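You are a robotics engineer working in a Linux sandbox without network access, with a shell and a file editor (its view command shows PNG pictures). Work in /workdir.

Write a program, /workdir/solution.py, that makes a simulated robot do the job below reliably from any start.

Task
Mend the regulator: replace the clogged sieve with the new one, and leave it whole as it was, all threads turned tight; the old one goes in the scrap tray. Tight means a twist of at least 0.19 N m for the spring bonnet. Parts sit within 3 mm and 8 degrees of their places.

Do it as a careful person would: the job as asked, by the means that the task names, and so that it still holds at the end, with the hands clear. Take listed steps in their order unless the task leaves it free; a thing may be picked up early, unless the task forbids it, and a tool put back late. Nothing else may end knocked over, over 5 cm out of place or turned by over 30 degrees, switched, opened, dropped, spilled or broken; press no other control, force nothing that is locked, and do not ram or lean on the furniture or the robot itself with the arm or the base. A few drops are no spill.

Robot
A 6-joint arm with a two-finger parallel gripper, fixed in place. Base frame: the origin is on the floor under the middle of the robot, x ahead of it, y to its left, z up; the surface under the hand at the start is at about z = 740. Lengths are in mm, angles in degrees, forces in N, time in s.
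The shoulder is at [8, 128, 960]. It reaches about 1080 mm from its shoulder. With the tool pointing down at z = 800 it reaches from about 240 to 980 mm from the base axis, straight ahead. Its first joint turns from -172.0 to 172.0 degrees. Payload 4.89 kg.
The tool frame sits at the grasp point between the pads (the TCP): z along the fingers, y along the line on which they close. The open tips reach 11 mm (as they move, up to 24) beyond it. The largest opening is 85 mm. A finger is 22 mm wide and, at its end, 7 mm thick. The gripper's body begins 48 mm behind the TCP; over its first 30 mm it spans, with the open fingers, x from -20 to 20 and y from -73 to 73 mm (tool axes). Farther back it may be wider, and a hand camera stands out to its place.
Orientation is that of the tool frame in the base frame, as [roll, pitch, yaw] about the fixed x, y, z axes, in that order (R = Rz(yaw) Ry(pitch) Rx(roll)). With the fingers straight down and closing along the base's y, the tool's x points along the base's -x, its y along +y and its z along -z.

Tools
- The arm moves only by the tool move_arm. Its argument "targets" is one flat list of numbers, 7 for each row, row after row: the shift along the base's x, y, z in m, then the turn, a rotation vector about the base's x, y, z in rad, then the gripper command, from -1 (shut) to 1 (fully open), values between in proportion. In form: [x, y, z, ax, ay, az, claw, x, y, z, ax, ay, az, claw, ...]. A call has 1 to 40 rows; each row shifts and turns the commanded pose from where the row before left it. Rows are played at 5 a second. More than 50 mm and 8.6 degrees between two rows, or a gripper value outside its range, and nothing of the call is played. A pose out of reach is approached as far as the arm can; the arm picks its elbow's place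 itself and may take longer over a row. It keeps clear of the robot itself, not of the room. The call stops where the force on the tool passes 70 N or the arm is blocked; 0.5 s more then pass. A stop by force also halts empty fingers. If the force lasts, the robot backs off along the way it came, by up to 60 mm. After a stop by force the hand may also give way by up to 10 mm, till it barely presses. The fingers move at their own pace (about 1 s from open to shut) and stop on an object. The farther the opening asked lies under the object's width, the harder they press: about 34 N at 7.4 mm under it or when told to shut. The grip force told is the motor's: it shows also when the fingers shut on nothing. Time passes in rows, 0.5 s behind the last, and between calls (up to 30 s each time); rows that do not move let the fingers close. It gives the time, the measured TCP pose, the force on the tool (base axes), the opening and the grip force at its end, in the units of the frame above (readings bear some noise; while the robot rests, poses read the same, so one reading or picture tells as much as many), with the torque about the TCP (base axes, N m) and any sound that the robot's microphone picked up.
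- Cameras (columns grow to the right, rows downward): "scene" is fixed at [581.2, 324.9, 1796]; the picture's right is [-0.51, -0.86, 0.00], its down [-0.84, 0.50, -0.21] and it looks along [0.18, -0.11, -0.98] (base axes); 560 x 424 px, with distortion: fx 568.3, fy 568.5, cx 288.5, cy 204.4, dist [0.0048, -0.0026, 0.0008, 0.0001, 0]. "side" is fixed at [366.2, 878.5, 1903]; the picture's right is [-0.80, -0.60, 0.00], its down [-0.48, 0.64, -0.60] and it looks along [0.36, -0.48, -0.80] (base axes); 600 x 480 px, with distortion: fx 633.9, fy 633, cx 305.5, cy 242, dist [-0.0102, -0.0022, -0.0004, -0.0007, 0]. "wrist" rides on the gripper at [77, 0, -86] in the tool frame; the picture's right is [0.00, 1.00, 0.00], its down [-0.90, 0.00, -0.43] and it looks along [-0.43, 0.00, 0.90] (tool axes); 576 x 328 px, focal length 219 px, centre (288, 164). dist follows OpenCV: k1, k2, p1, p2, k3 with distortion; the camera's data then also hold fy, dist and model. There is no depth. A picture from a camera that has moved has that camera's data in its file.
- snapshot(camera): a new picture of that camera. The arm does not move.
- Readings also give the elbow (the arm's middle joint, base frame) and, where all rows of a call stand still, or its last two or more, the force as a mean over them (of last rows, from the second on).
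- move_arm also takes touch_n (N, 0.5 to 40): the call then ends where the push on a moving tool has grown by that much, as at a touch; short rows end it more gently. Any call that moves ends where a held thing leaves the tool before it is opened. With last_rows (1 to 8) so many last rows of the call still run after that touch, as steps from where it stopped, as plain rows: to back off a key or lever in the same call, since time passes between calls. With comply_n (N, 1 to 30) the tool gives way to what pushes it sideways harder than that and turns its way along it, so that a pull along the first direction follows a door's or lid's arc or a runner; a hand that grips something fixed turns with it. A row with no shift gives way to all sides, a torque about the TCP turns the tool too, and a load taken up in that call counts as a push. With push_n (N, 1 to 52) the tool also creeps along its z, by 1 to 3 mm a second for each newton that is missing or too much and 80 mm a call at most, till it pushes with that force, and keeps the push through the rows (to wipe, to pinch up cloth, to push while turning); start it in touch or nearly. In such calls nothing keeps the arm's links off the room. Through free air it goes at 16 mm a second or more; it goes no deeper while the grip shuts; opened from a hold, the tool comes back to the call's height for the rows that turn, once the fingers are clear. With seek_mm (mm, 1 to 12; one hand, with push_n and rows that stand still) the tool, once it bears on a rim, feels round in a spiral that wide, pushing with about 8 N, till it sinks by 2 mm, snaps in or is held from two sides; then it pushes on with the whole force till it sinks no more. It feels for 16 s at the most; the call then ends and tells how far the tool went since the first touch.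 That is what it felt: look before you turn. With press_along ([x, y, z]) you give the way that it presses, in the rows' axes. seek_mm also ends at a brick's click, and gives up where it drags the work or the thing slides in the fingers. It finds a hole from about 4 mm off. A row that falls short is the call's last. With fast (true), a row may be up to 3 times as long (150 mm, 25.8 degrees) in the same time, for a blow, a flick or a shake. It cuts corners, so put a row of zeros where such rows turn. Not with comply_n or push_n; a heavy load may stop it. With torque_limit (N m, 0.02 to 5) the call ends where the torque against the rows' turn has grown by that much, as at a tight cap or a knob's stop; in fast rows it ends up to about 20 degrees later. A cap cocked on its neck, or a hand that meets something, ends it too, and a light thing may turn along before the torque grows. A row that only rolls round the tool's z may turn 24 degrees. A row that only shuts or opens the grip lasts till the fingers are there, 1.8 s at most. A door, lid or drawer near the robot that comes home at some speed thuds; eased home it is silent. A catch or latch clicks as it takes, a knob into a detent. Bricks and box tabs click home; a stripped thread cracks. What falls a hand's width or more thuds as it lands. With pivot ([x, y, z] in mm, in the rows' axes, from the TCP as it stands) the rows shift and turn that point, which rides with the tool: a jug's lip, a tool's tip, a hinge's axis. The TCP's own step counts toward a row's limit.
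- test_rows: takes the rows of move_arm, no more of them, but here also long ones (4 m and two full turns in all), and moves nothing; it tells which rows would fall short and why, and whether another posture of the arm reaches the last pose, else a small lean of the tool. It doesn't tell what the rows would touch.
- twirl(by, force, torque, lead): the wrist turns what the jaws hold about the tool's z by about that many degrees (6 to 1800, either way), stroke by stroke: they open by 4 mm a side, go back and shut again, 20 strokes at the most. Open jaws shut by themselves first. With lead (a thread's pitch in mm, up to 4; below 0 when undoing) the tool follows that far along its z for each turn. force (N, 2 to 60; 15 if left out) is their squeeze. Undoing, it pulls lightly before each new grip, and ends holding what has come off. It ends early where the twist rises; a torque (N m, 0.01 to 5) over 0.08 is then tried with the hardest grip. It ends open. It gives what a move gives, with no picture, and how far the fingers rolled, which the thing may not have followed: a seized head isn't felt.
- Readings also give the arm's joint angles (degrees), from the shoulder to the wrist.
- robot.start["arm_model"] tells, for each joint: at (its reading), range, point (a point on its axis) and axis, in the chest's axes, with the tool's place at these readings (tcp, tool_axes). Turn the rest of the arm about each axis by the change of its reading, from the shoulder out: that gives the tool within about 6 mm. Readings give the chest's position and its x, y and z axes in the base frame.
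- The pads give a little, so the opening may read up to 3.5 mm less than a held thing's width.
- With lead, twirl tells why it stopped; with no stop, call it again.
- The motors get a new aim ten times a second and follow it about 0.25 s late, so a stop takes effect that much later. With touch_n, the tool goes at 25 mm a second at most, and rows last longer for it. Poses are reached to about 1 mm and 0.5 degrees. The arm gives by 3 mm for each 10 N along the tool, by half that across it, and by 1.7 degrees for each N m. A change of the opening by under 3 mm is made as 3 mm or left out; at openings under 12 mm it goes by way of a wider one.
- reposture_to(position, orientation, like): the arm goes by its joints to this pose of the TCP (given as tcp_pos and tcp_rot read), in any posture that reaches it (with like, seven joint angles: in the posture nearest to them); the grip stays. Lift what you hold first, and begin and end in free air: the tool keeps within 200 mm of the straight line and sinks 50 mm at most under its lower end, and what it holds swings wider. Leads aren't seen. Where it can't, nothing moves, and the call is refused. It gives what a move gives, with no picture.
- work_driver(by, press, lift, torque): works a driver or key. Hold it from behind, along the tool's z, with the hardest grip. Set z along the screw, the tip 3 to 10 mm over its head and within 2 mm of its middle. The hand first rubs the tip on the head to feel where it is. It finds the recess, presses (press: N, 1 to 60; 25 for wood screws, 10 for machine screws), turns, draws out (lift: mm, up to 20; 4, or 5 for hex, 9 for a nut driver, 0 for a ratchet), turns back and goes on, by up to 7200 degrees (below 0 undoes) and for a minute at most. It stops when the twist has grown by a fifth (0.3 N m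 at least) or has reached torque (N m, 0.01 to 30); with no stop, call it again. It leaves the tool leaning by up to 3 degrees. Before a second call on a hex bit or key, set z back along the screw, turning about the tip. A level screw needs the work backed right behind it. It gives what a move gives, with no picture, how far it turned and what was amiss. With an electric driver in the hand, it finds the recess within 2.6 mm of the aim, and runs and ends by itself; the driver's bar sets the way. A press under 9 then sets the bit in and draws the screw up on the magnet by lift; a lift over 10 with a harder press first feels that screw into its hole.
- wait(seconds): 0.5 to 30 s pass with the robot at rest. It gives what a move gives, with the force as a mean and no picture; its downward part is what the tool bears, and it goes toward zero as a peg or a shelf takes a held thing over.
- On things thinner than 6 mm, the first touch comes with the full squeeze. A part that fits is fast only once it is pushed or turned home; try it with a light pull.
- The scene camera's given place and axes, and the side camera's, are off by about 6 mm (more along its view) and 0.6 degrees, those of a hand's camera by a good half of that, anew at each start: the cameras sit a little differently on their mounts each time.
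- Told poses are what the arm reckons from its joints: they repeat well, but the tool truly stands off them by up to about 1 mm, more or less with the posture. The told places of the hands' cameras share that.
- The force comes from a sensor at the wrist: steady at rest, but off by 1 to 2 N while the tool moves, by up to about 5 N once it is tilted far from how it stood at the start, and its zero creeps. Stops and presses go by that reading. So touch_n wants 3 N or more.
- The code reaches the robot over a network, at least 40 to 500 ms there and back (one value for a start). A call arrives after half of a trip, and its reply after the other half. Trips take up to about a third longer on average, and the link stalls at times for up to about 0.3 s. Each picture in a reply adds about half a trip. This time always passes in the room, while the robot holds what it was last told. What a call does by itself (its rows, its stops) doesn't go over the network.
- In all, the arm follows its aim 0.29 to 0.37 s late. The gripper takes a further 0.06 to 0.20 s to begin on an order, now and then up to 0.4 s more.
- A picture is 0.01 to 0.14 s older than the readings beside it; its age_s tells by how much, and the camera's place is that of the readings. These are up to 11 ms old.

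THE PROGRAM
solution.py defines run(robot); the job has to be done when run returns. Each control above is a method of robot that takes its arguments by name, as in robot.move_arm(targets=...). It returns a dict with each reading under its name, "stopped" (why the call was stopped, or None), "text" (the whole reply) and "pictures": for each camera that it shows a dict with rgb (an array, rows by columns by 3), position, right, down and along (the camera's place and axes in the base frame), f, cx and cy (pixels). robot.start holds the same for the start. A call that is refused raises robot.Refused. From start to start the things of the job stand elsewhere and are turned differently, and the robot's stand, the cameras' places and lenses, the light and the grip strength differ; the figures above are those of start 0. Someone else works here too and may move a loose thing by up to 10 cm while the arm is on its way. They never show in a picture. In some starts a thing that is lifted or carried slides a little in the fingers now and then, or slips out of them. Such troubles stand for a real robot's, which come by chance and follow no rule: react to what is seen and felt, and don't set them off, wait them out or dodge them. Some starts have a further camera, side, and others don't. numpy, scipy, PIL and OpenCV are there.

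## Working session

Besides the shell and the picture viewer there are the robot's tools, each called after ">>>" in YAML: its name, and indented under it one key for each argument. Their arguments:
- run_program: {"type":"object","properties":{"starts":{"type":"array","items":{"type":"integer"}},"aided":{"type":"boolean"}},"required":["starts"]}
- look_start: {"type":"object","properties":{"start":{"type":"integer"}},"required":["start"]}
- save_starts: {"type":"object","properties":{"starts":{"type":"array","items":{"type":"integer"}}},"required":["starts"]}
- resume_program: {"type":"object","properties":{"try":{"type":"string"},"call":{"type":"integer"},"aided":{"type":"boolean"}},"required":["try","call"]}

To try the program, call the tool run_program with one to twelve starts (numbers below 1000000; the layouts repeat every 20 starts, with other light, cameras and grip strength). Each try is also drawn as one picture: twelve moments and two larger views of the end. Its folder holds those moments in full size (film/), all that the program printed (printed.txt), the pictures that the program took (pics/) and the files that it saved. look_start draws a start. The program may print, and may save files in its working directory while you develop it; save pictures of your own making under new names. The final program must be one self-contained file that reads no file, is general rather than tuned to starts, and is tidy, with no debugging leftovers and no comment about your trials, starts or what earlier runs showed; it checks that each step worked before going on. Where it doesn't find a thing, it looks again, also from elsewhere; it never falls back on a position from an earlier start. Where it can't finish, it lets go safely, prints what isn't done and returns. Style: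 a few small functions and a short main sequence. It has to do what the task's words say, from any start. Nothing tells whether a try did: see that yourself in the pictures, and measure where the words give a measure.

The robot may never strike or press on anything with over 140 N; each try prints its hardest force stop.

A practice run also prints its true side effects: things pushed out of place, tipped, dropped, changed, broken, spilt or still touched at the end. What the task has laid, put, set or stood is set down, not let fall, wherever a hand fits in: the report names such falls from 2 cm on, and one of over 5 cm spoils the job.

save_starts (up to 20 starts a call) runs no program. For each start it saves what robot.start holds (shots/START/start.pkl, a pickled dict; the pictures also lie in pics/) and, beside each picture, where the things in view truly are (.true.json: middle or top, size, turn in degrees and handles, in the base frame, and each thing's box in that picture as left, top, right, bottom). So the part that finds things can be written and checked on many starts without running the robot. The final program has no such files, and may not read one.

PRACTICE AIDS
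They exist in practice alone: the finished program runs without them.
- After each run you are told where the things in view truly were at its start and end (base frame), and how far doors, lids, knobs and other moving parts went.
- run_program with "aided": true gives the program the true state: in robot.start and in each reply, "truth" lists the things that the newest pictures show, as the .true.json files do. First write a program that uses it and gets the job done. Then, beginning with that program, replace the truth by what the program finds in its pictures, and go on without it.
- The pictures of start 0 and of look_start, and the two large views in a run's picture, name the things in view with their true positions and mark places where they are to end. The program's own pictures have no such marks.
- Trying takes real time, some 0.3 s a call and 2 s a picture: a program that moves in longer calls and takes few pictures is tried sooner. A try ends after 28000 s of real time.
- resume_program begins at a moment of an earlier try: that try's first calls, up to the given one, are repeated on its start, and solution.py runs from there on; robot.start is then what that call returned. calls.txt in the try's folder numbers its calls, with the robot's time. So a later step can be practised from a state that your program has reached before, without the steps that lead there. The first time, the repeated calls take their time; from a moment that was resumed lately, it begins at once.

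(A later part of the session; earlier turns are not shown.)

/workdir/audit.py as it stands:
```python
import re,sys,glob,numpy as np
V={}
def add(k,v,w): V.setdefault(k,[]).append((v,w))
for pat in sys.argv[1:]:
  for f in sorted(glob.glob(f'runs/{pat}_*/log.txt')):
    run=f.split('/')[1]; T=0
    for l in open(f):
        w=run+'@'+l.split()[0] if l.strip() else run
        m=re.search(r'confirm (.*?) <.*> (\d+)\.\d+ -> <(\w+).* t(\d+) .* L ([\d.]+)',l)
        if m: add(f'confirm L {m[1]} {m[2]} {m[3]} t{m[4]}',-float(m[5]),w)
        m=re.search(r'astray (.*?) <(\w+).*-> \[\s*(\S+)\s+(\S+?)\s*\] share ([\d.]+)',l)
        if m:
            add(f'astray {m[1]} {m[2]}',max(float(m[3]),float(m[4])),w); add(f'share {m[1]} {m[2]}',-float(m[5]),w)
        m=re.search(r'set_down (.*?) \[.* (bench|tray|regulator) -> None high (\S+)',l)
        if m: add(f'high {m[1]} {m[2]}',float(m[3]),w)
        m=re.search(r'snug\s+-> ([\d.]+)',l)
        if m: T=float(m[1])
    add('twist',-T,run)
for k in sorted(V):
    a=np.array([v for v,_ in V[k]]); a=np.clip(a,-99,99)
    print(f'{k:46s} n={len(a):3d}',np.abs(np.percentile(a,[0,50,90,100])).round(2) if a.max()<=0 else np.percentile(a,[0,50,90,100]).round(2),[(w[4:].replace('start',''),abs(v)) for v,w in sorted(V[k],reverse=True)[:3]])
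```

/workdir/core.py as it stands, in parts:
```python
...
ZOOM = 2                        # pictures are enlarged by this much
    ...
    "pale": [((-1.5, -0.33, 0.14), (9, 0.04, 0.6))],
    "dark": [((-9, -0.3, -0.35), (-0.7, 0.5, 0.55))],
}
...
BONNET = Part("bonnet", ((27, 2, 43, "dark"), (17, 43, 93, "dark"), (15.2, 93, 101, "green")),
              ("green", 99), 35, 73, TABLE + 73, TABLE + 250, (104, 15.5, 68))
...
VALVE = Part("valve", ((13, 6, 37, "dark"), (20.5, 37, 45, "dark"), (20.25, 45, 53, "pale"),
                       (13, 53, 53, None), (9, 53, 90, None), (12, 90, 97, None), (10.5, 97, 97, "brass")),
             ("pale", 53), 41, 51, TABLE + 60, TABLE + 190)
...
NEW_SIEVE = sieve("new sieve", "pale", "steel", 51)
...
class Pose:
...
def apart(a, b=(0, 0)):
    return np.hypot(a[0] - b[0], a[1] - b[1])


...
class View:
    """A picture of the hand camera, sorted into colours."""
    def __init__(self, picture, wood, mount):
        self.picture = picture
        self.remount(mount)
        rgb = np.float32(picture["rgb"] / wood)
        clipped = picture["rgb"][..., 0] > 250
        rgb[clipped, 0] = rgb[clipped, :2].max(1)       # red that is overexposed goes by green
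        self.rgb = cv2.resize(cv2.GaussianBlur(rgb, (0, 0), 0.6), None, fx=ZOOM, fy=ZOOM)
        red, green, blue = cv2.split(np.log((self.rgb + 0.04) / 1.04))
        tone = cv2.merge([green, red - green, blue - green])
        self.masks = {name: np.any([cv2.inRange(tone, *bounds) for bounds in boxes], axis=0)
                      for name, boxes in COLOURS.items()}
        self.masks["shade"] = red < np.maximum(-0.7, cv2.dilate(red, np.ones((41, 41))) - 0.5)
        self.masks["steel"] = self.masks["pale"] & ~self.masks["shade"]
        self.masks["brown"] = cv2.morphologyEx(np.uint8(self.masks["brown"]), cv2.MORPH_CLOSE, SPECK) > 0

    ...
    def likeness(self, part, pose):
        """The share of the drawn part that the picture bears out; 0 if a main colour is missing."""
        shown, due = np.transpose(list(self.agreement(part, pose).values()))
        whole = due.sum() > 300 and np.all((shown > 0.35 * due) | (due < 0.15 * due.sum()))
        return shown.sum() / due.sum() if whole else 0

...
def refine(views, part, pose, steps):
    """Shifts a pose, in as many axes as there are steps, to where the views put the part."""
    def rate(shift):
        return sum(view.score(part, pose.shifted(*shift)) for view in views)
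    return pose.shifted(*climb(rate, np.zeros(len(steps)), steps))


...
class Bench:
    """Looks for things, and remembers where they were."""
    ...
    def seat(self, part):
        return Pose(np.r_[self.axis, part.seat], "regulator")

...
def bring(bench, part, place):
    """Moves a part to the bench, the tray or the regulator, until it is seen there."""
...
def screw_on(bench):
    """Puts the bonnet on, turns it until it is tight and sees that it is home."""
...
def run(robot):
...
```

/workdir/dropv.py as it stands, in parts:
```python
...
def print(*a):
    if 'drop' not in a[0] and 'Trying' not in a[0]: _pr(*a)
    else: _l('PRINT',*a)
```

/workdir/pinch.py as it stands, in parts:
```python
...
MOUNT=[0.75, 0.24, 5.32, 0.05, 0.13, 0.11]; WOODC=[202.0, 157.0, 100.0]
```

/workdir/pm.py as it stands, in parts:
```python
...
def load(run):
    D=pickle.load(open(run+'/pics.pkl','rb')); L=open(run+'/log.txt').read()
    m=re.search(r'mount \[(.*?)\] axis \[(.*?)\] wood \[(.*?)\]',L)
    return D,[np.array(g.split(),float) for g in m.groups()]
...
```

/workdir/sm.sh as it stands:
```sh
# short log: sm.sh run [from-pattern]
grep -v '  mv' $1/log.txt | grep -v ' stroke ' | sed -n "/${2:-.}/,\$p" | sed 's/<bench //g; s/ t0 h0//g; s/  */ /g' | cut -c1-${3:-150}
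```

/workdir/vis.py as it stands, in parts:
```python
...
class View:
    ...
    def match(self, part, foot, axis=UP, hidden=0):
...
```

View /workdir/m.png

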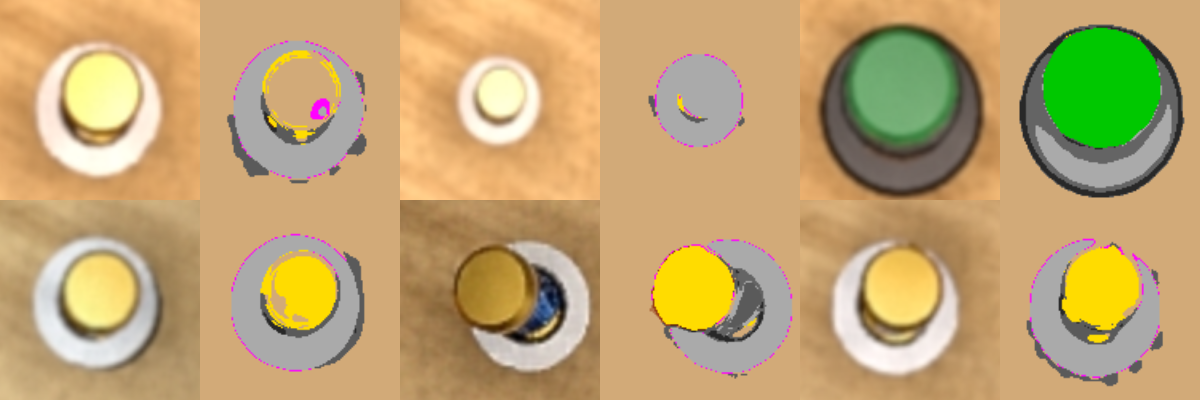

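```bash
cd /workdir && cp core.py core_prev.py && python3 - <<'EOF'
s=open('core.py').read()
def rep(a,b):
    global s
    assert s.count(a)==1,a
    s=s.replace(a,b)
rep('''        self.masks["steel"] =''','''        self.masks["brass"] |= cv2.resize(np.uint8(clipped), None, fx=ZOOM, fy=ZOOM) > 0      # it may glare
        self.masks["steel"] =''')
rep('''"dark": [((-9, -0.3, -0.35), (-0.7, 0.5, 0.55))],''','''"dark": [((-9, -0.3, -0.35), (-0.7, 0.5, 0.55)), ((-9, -0.3, 0.14), (-0.35, 0.04, 0.55))],''')
open('core.py','w').write(s)
EOF
cat > ev4.py <<'EOF'
import sys,glob,re,numpy as np
from multiprocessing import Pool
from pm import load
import core,core_prev
def one(run):
    D,(mount,axis,wood)=load(run); out=[]
    for l in open(run+'/log.txt'):
        m=re.match(r'\s*([\d.]+) #\d+ (confirm|seated) (bonnet|valve) (?:<bench \[(.*?)\].* 960.00 )?-> ',l)
        if not m: continue
        i=min(range(len(D)),key=lambda i:abs(D[i]['t']-float(m[1]))); T=[t for t in D[i]['truth'] if t['name']=={'bonnet':'spring bonnet','valve':'valve cartridge'}[m[3]]]
        if not T or T[0]['tilt']>5: continue
        foot=np.r_[T[0]['centre'][:2],T[0]['foot_top_z'][0]]
        if (m[2]=='seated')!=(foot[2]>780): continue
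        for k,C in enumerate((core_prev,core)):
            P=C.BONNET if m[3]=='bonnet' else C.VALVE; V=[C.View(D[j]['pic'],wood,mount) for j in ((i,) if m[2]=='confirm' else (i-1,i))]
            q=C.refine(V,P,C.Pose(np.r_[foot[:2]+[2,-2],740]),(8,8)) if m[2]=='confirm' else C.refine(V,P,C.Pose(np.r_[axis,P.seat],'regulator'),(1,1,4))
            out.append((m[2],m[3],k,min(v.likeness(P,q) for v in V),C.apart(q.foot,foot),q.foot[2]-foot[2],run[5:]))
    return out
runs=sorted(r for p in ('024_start60','026*','031*','033*','036*','046*') for r in glob.glob('runs/'+p))
with Pool(2) as P: R=sum(P.map(one,runs),[])
for key in sorted({r[:3] for r in R}):
    Q=[r for r in R if r[:3]==key]; A=np.array([r[3:6] for r in Q])
    print(key,len(Q),'L',np.percentile(A[:,0],[0,2,10,50]).round(2),'err',np.percentile(A[:,1],[50,95,100]).round(1),'dz',np.percentile(A[:,2],[0,50,100]).round(1),min(Q,key=lambda r:r[3])[-1])
EOF
python3 ev4.py
```

```text
('confirm', 'bonnet', 0) 95 L [0.76 0.85 0.9  0.93] err [1.  2.  2.2] dz [0. 0. 0.] 046_start401
('confirm', 'bonnet', 1) 95 L [0.91 0.92 0.92 0.94] err [1.  2.  2.3] dz [0. 0. 0.] 026_start103
('confirm', 'valve', 0) 122 L [0.   0.68 0.93 0.97] err [1.1 2.  6.3] dz [0. 0. 0.] 046_start401
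('confirm', 'valve', 1) 122 L [0.66 0.94 0.95 0.98] err [1.1 2.  6.3] dz [0. 0. 0.] 046_start245
('seated', 'bonnet', 0) 141 L [0.96 0.96 0.97 0.97] err [1.  1.5 1.8] dz [-2.  -0.1  0.5] 046_start506
('seated', 'bonnet', 1) 141 L [0.96 0.96 0.97 0.97] err [1.  1.5 1.8] dz [-2.  -0.1  0.5] 046_start506
('seated', 'valve', 0) 110 L [0.92 0.94 0.95 0.96] err [0.8 1.5 1.8] dz [-0.5  0.   2. ] 046_start401
('seated', 'valve', 1) 110 L [0.92 0.94 0.96 0.97] err [0.8 1.4 1.7] dz [-1.   0.   1.5] 046_start401
```

```bash
cd /workdir && cat > pinch2.py <<'EOF'


def _run(robot):
    b=Bench(robot); b.mount=np.array(MOUNT); b.wood=np.array(WOODC); b.axis=np.array([680,439.1])
    b.last={VALVE:Pose(np.array([533.5,550.5,740])),BONNET:Pose(np.array([537.,439,740])),NEW_SIEVE:b.seat(NEW_SIEVE)}
    bring(b,VALVE,'regulator')
    print([(t['name'][-5:],t['centre'],t['tilt']) for t in robot.truth if t['name'] in('spring plate','valve cartridge','valve spring','slip ring')])
    screw_on(b); print('done')
EOF
tail -1 pinch.py >> pinch2.py; cat core.py shim.py pinch2.py > solution.py
```

```text
(no output)
```

>>> resume_program:
  try: "runs/036_start315"
  call: 214
  aided: true

```text
start 315: the program ran to its end; ended at 737 s after 99 calls; force stops 0; side effects: none; picture: runs/047_start315/film.png
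truly, at the start (base frame, mm): new sieve middle [789.0, 584.0, 762.0], turned -143.0 degrees; spring bonnet middle [680.0, 440.0, 865.0], turned -90.0 degrees; scrap top [650.0, 160.0, 744.0], turned -90.0 degrees; scrap tray middle [650.0, 160.0, 755.0], turned -90.0 degrees
truly, at the end (base frame, mm): valve cartridge middle [681.0, 439.0, 830.0], turned -92.0 degrees; slip ring middle [681.0, 439.0, 849.0], turned -96.0 degrees; valve spring middle [681.0, 439.0, 868.0], turned -91.0 degrees; spring plate middle [681.0, 438.0, 888.0], turned -82.0 degrees; spring bonnet middle [680.0, 440.0, 865.0], turned -90.0 degrees; clogged sieve middle [650.0, 160.0, 766.0], turned -90.0 degrees; scrap top [650.0, 160.0, 744.0], turned -90.0 degrees; scrap tray middle [650.0, 160.0, 755.0], turned -90.0 degrees; regulator leaflet middle [1028.0, 580.0, 873.0], turned -90.0 degrees
Trying again: the hand does not get down to the valve.
[('ridge', [681.0, 439.0, 830.0], 0), (' ring', [681.0, 439.0, 849.0], 0), ('pring', [681.0, 439.0, 868.0], 0), ('plate', [681.0, 438.0, 888.0], 0)]
done
```

```bash
cd /workdir && cat core.py shim.py > solution.py && cp core.py core_v7.py
```

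```text
(no output)
```

>>> run_program:
  starts: [401,60,547,561,221,549,223,564,593,533,257,579]
  aided: true

```text
start 401: the program ran to its end; ended at 615 s after 272 calls; force stops 0; side effects: none; picture: runs/048_start401/film.png
truly, at the start (base frame, mm): new sieve middle [737.0, 724.0, 762.0], turned -175.0 degrees; spring bonnet middle [730.0, 440.0, 865.0], turned -90.0 degrees; scrap top [700.0, 160.0, 744.0], turned -90.0 degrees; scrap tray middle [700.0, 160.0, 755.0], turned -90.0 degrees
truly, at the end (base frame, mm): new sieve middle [731.0, 439.0, 814.0], turned 67.0 degrees; spring bonnet middle [730.0, 440.0, 865.0], turned -90.0 degrees; clogged sieve middle [700.0, 155.0, 766.0], turned -90.0 degrees; scrap top [700.0, 160.0, 744.0], turned -90.0 degrees; scrap tray middle [700.0, 160.0, 755.0], turned -90.0 degrees; yellow parts bin middle [1020.0, -40.0, 770.0], turned -90.0 degrees
Trying again: the bonnet is no longer where it was.
The regulator is mended.

start 60: the program ran to its end; ended at 542 s after 265 calls; force stops 0; side effects: none; picture: runs/048_start60/film.png
truly, at the start (base frame, mm): new sieve middle [849.0, 489.0, 762.0], turned -90.0 degrees; spring bonnet middle [780.0, 290.0, 865.0], turned -90.0 degrees; scrap top [750.0, 10.0, 744.0], turned -90.0 degrees
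truly, at the end (base frame, mm): new sieve middle [781.0, 290.0, 814.0], turned 158.0 degrees; spring bonnet middle [780.0, 290.0, 865.0], turned -89.0 degrees; clogged sieve middle [753.0, 10.0, 766.0], turned -90.0 degrees; scrap top [750.0, 10.0, 744.0], turned -90.0 degrees; scrap tray middle [750.0, 10.0, 755.0], turned -90.0 degrees; yellow parts bin middle [1070.0, -190.0, 770.0], turned -90.0 degrees
Trying again: the bonnet is no longer where it was.
The regulator is mended.

start 547: the program ran to its end; ended at 575 s after 265 calls; force stops 0; side effects: none; picture: runs/048_start547/film.png
truly, at the start (base frame, mm): new sieve middle [766.0, 602.0, 762.0], turned -114.0 degrees; spring bonnet middle [730.0, 290.0, 865.0], turned -90.0 degrees; scrap top [700.0, 10.0, 744.0], turned -90.0 degrees
truly, at the end (base frame, mm): new sieve middle [730.0, 290.0, 814.0], turned 156.0 degrees; spring bonnet middle [730.0, 290.0, 865.0], turned -89.0 degrees; clogged sieve middle [700.0, 10.0, 766.0], turned -90.0 degrees; scrap top [700.0, 10.0, 744.0], turned -90.0 degrees; scrap tray middle [700.0, 10.0, 755.0], turned -90.0 degrees; yellow parts bin middle [1020.0, -190.0, 770.0], turned -90.0 degrees
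The regulator is mended.

start 561: the program ran to its end; ended at 548 s after 271 calls; force stops 0; side effects: none; picture: runs/048_start561/film.png
truly, at the start (base frame, mm): new sieve middle [737.0, 724.0, 762.0], turned -175.0 degrees; spring bonnet middle [730.0, 440.0, 865.0], turned -90.0 degrees; scrap top [700.0, 160.0, 744.0], turned -90.0 degrees
truly, at the end (base frame, mm): new sieve middle [730.0, 440.0, 814.0], turned 69.0 degrees; spring bonnet middle [730.0, 440.0, 865.0], turned -85.0 degrees; clogged sieve middle [699.0, 158.0, 766.0], turned -90.0 degrees; scrap top [700.0, 160.0, 744.0], turned -90.0 degrees; scrap tray middle [700.0, 160.0, 755.0], turned -90.0 degrees; yellow parts bin middle [1020.0, -40.0, 770.0], turned -90.0 degrees
Trying again: the bonnet is no longer where it was.
The regulator is mended.

start 221: the program ran to its end; ended at 615 s after 290 calls; force stops 0; side effects: none; picture: runs/048_start221/film.png
truly, at the start (base frame, mm): new sieve middle [737.0, 724.0, 762.0], turned -175.0 degrees; spring bonnet middle [730.0, 440.0, 865.0], turned -90.0 degrees; scrap top [700.0, 160.0, 744.0], turned -90.0 degrees
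truly, at the end (base frame, mm): new sieve middle [730.0, 440.0, 814.0], turned 58.0 degrees; spring bonnet middle [730.0, 440.0, 865.0], turned -88.0 degrees; clogged sieve middle [700.0, 160.0, 766.0], turned -90.0 degrees; scrap top [700.0, 160.0, 744.0], turned -90.0 degrees; scrap tray middle [700.0, 160.0, 755.0], turned -90.0 degrees; yellow parts bin middle [1020.0, -40.0, 770.0], turned -90.0 degrees
Trying again: the fingers missed the new sieve.
The regulator is mended.

start 549: the program ran to its end; ended at 498 s after 232 calls; force stops 0; side effects: none; picture: runs/048_start549/film.png
truly, at the start (base frame, mm): new sieve middle [605.0, 608.0, 762.0], turned -44.0 degrees; spring bonnet middle [680.0, 390.0, 865.0], turned -90.0 degrees; scrap top [650.0, 110.0, 744.0], turned -90.0 degrees
truly, at the end (base frame, mm): new sieve middle [680.0, 390.0, 814.0], turned -45.0 degrees; spring bonnet middle [680.0, 390.0, 865.0], turned -88.0 degrees; clogged sieve middle [650.0, 110.0, 766.0], turned -90.0 degrees; scrap top [650.0, 110.0, 744.0], turned -90.0 degrees; scrap tray middle [650.0, 110.0, 755.0], turned -90.0 degrees; regulator leaflet middle [911.0, 401.0, 873.0], turned -78.0 degrees; yellow parts bin middle [970.0, -90.0, 770.0], turned -90.0 degrees
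The regulator is mended.

start 223: the program ran to its end; ended at 484 s after 232 calls; force stops 0; side effects: none; picture: runs/048_start223/film.png
truly, at the start (base frame, mm): new sieve middle [539.0, 440.0, 762.0], turned -80.0 degrees; spring bonnet middle [680.0, 290.0, 865.0], turned -90.0 degrees; scrap top [650.0, 10.0, 744.0], turned -90.0 degrees
truly, at the end (base frame, mm): new sieve middle [681.0, 290.0, 814.0], turned -88.0 degrees; spring bonnet middle [680.0, 290.0, 865.0], turned -85.0 degrees; clogged sieve middle [649.0, 12.0, 766.0], turned -90.0 degrees; scrap top [650.0, 10.0, 744.0], turned -90.0 degrees; scrap tray middle [650.0, 10.0, 755.0], turned -90.0 degrees; yellow parts bin middle [970.0, -190.0, 770.0], turned -90.0 degrees; regulator leaflet middle [919.0, 371.0, 873.0], turned -102.0 degrees
The regulator is mended.

start 564: the program ran to its end; ended at 584 s after 244 calls; force stops 0; side effects: none; picture: runs/048_start564/film.png
truly, at the start (base frame, mm): new sieve middle [688.0, 526.0, 762.0], turned -65.0 degrees; spring bonnet middle [730.0, 390.0, 865.0], turned -90.0 degrees; scrap top [700.0, 110.0, 744.0], turned -90.0 degrees; scrap tray middle [700.0, 110.0, 755.0], turned -90.0 degrees
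truly, at the end (base frame, mm): new sieve middle [731.0, 390.0, 814.0], turned -67.0 degrees; spring bonnet middle [730.0, 390.0, 865.0], turned -88.0 degrees; clogged sieve middle [700.0, 111.0, 766.0], turned -90.0 degrees; scrap top [700.0, 110.0, 744.0], turned -90.0 degrees; scrap tray middle [700.0, 110.0, 755.0], turned -90.0 degrees; regulator leaflet middle [947.0, 415.0, 873.0], turned -103.0 degrees; yellow parts bin middle [1020.0, -90.0, 770.0], turned -90.0 degrees
The regulator is mended.

start 593: the program ran to its end; ended at 611 s after 263 calls; force stops 0; side effects: none; picture: runs/048_start593/film.png
truly, at the start (base frame, mm): new sieve middle [660.0, 617.0, 762.0], turned 104.0 degrees; spring bonnet middle [730.0, 440.0, 865.0], turned -90.0 degrees; scrap top [700.0, 160.0, 744.0], turned -90.0 degrees
truly, at the end (base frame, mm): new sieve middle [731.0, 440.0, 814.0], turned -19.0 degrees; spring bonnet middle [730.0, 440.0, 865.0], turned -85.0 degrees; clogged sieve middle [701.0, 158.0, 766.0], turned -90.0 degrees; scrap top [700.0, 160.0, 744.0], turned -90.0 degrees; scrap tray middle [700.0, 160.0, 755.0], turned -90.0 degrees; yellow parts bin middle [1020.0, -40.0, 770.0], turned -90.0 degrees; regulator leaflet middle [951.0, 537.0, 873.0], turned -101.0 degrees
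The regulator is mended.

start 533: the program ran to its end; ended at 524 s after 254 calls; force stops 0; side effects: none; picture: runs/048_start533/film.png
truly, at the start (base frame, mm): new sieve middle [660.0, 617.0, 762.0], turned 104.0 degrees; spring bonnet middle [730.0, 440.0, 865.0], turned -90.0 degrees; scrap top [700.0, 160.0, 744.0], turned -90.0 degrees
truly, at the end (base frame, mm): new sieve middle [731.0, 441.0, 814.0], turned -23.0 degrees; spring bonnet middle [730.0, 440.0, 865.0], turned -88.0 degrees; clogged sieve middle [701.0, 161.0, 766.0], turned -90.0 degrees; scrap top [700.0, 160.0, 744.0], turned -90.0 degrees; scrap tray middle [700.0, 160.0, 755.0], turned -90.0 degrees; yellow parts bin middle [1020.0, -40.0, 770.0], turned -90.0 degrees; regulator leaflet middle [951.0, 537.0, 873.0], turned -101.0 degrees
The regulator is mended.

start 257: the program ran to its end; ended at 514 s after 256 calls; force stops 0; side effects: none; picture: runs/048_start257/film.png
truly, at the start (base frame, mm): new sieve middle [766.0, 533.0, 762.0], turned -83.0 degrees; spring bonnet middle [730.0, 340.0, 865.0], turned -90.0 degrees; scrap top [700.0, 60.0, 744.0], turned -90.0 degrees; scrap tray middle [700.0, 60.0, 755.0], turned -90.0 degrees
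truly, at the end (base frame, mm): new sieve middle [730.0, 340.0, 814.0], turned -180.0 degrees; spring bonnet middle [730.0, 340.0, 865.0], turned -88.0 degrees; clogged sieve middle [701.0, 62.0, 766.0], turned -90.0 degrees; scrap top [700.0, 60.0, 744.0], turned -90.0 degrees; scrap tray middle [700.0, 60.0, 755.0], turned -90.0 degrees; yellow parts bin middle [1020.0, -140.0, 770.0], turned -90.0 degrees
The regulator is mended.

start 579: the program ran to its end; ended at 520 s after 257 calls; force stops 0; side effects: none; picture: runs/048_start579/film.png
truly, at the start (base frame, mm): new sieve middle [442.0, 423.0, 762.0], turned -116.0 degrees; spring bonnet middle [680.0, 390.0, 865.0], turned -90.0 degrees; scrap top [650.0, 110.0, 744.0], turned -90.0 degrees
truly, at the end (base frame, mm): new sieve middle [681.0, 390.0, 814.0], turned -112.0 degrees; spring bonnet middle [680.0, 390.0, 865.0], turned -104.0 degrees; clogged sieve middle [649.0, 109.0, 766.0], turned -90.0 degrees; scrap top [650.0, 110.0, 744.0], turned -90.0 degrees; scrap tray middle [650.0, 110.0, 755.0], turned -90.0 degrees; regulator leaflet middle [945.0, 394.0, 873.0], turned -76.0 degrees; yellow parts bin middle [970.0, -90.0, 770.0], turned -90.0 degrees
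Trying again: the bonnet is no longer where it was.
The regulator is mended.
```

```bash
cd /workdir && for s in 401 60 561 579 221; do echo == $s; ./sm.sh runs/048_start$s . 150 | grep -B3 -A4 "PRINT Trying" | grep -v "PRINT\|reach_for" | cut -c1-140; done; python3 audit.py 048 | grep -v "^share" | cut -c1-165; grep -h " snug " runs/048_*/log.txt | awk '{printf "%s ",$NF}'
```

```text
== 401
 455.0 #197 confirm bonnet [590. 440. 740.]> 960.00 -> [590.2 440.2 740. ]> L 0.95 pic 45 ERR [ 0.2 -0.8 0. ] tilt 0
 464.9 #200 astray bonnet [590.2 440.2 740. ]> -> [inf inf] share 0.00 pic 46
 470.7 #203 confirm bonnet [590.2 440.2 740. ]> 960.00 -> None 
 477.0 #207 seated bonnet -> None 
 484.9 #212 confirm bonnet [632. 486.5 740. ]> 1100.00 -> [632.2 487.2 740. ]> L 0.91 pic 51 ERR [ 0.2 -0.8 0. ] tilt 0
 488.9 #215 confirm bonnet [632.2 487.2 740. ]> 960.00 -> [631.8 487. 740. ]> L 0.95 pic 52 ERR [-0.2 -1. 0. ] tilt 0
== 60
 395.1 #190 confirm bonnet [638.2 287.5 740. ]> 960.00 -> [638. 287.2 740. ]> L 0.95 pic 44 ERR [-1. -0.8 0. ] tilt 0
 404.0 #193 astray bonnet [638. 287.2 740. ]> -> [inf inf] share 0.00 pic 45
 409.1 #196 confirm bonnet [638. 287.2 740. ]> 960.00 -> None 
 414.9 #200 seated bonnet -> None 
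 422.0 #205 confirm bonnet [585.5 295. 740. ]> 1100.00 -> [586. 293. 740.]> L 0.91 pic 50 ERR [ 0. -2. 0.] tilt 0
 425.2 #208 confirm bonnet [586. 293. 740.]> 960.00 -> [586. 293.5 740. ]> L 0.95 pic 51 ERR [ 0. -1.5 0. ] tilt 0
== 561
 401.7 #196 confirm bonnet [590. 440.2 740. ]> 960.00 -> [590.5 440. 740. ]> L 0.93 pic 45 ERR [-0.5 0. 0. ] tilt 0
 411.2 #199 astray bonnet [590.5 440. 740. ]> -> [inf inf] share 0.00 pic 46
 416.3 #202 confirm bonnet [590.5 440. 740. ]> 960.00 -> None 
 421.6 #206 seated bonnet -> None 
 428.3 #211 confirm bonnet [533. 507.8 740. ]> 1100.00 -> [534. 508.2 740. ]> L 0.89 pic 51 ERR [0. 0.2 0. ] tilt 0
 431.6 #214 confirm bonnet [534. 508.2 740. ]> 960.00 -> [533.5 508.2 740. ]> L 0.93 pic 52 ERR [-0.5 0.2 0. ] tilt 0
== 579
 363.4 #179 confirm bonnet [546. 383.5 740. ]> 960.00 -> [546.5 383. 740. ]> L 0.92 pic 43 ERR [ 0.5 -2. 0. ] tilt 0
 372.6 #182 astray bonnet [546.5 383. 740. ]> -> [inf inf] share 0.00 pic 44
 377.9 #185 confirm bonnet [546.5 383. 740. ]> 960.00 -> None 
 383.4 #189 seated bonnet -> None 
 390.1 #194 confirm bonnet [584. 414.5 740. ]> 1100.00 -> [585.5 414. 740. ]> L 0.85 pic 49 ERR [ 0.5 -2. 0. ] tilt 0
 393.6 #197 confirm bonnet [585.5 414. 740. ]> 960.00 -> [584.2 414.2 740. ]> L 0.92 pic 50 ERR [-0.8 -1.8 0. ] tilt 0
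== 221
 290.9 #147 confirm clogged sieve <tray [699.7 159.5 744. ]> 960.00 -> <tray [700. 158.2 744. ]> L 0.99 pic 30 ERR [ 0. -1.8 0. ] tilt 0
 295.8 #149 confirm new sieve [737.2 723. 740. ]> 960.00 -> [738. 723.5 740. ]> L 0.94 pic 31 ERR [ 1. -0.5 0. ] tilt 0
 300.8 #152 free_spot -> [526. 228. 740.] 
 323.1 #160 confirm new sieve [738. 723.5 740. ]> 960.00 -> None 
 331.4 #165 seated new sieve -> None 
 339.7 #170 confirm new sieve [681. 784. 740.]> 1100.00 -> [680. 785. 740.]> L 0.90 pic 37 ERR [-1. 0. 0.] tilt 0
 343.7 #173 confirm new sieve [680. 785. 740.]> 960.00 -> [681. 784.5 740. ]> L 0.94 pic 38 ERR [ 0. -0.5 0. ] tilt 0
astray bonnet bench                            n= 29 [ 0.2  1.  99.  99. ] [('60@404.0', inf), ('579@372.6', inf), ('561@411.2', inf)]
astray bonnet regulator                        n= 36 [0.   1.1  3.85 4.1 ] [('257@425.0', 4.1), ('564@474.7', 4.0), ('547@478.6', 4.0)]
astray clogged sieve tray                      n= 12 [0.2  0.95 2.2  2.3 ] [('549@271.7', 2.3), ('401@280.4', 2.3), ('257@255.2', 1.3)]
astray new sieve bench                         n= 27 [ 0.4 99.  99.  99. ] [('593@342.9', inf), ('593@338.6', inf), ('561@306.8', inf)]
astray new sieve regulator                     n= 12 [0.3  0.8  1.38 1.5 ] [('257@345.0', 1.5), ('564@376.5', 1.4), ('221@433.3', 1.2)]
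astray valve bench                             n= 24 [0.4  0.9  1.57 1.7 ] [('561@202.9', 1.7), ('564@406.7', 1.6), ('257@369.3', 1.6)]
astray valve regulator                         n= 24 [0.2  0.8  1.24 2.2 ] [('564@427.0', 2.2), ('579@349.3', 1.7), ('223@347.7', 1.3)]
confirm L bonnet 1100 bench t0                 n=  4 [0.91 0.9  0.86 0.85] [('579@390.1', 0.85), ('561@428.3', 0.89), ('60@422.0', 0.91)]
confirm L bonnet 960 bench t0                  n= 28 [0.96 0.94 0.92 0.91] [('223@171.5', 0.91), ('579@393.6', 0.92), ('579@363.4', 0.92)]
confirm L clogged sieve 960 tray t0            n= 24 [1.   0.99 0.97 0.95] [('401@285.8', 0.95), ('564@582.7', 0.97), ('561@256.8', 0.97)]
confirm L new sieve 1100 bench t0              n= 13 [0.98 0.91 0.85 0.8 ] [('401@45.6', 0.8), ('561@40.2', 0.84), ('257@38.2', 0.88)]
confirm L new sieve 960 bench t0               n= 33 [0.98 0.94 0.89 0.85] [('401@291.4', 0.85), ('561@44.1', 0.88), ('401@50.2', 0.88)]
confirm L valve 960 bench t0                   n= 24 [0.99 0.98 0.95 0.93] [('401@232.3', 0.93), ('401@410.3', 0.95), ('257@359.4', 0.95)]
high bonnet bench                              n= 12 [-1.   1.3  2.2  2.5] [('221@188.1', 2.5), ('564@218.5', 2.2), ('561@156.6', 2.2)]
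high bonnet regulator                          n= 12 [5.9  6.05 6.2  6.3 ] [('593@474.3', 6.3), ('60@450.1', 6.2), ('564@472.7', 6.2)]
high clogged sieve tray                        n= 12 [-3.5   0.    0.09  0.2 ] [('60@252.3', 0.2), ('549@270.4', 0.1), ('561@251.0', 0.0)]
high new sieve bench                           n=  8 [-0.6   0.05  0.33  0.4 ] [('221@385.3', 0.4), ('547@346.3', 0.3), ('533@304.0', 0.3)]
high new sieve regulator                       n= 12 [5.1 6.  6.4 7.1] [('593@383.8', 7.1), ('564@374.6', 6.4), ('401@393.0', 6.4)]
high valve bench                               n= 12 [-0.2   0.35  3.77  4.3 ] [('223@212.1', 4.3), ('579@214.3', 4.1), ('561@201.8', 0.8)]
high valve regulator                           n= 12 [-0.4  0.   0.1  4.8] [('401@438.3', 4.8), ('60@380.2', 0.1), ('593@430.3', 0.1)]
twist                                          n= 12 [0.95 0.36 0.34 0.33] [('593', 0.33), ('579', 0.34), ('547', 0.34)]
0.34 0.58 0.35 0.53 0.36 0.34 0.35 0.95 0.36 0.34 0.04 0.33 0.38 
```

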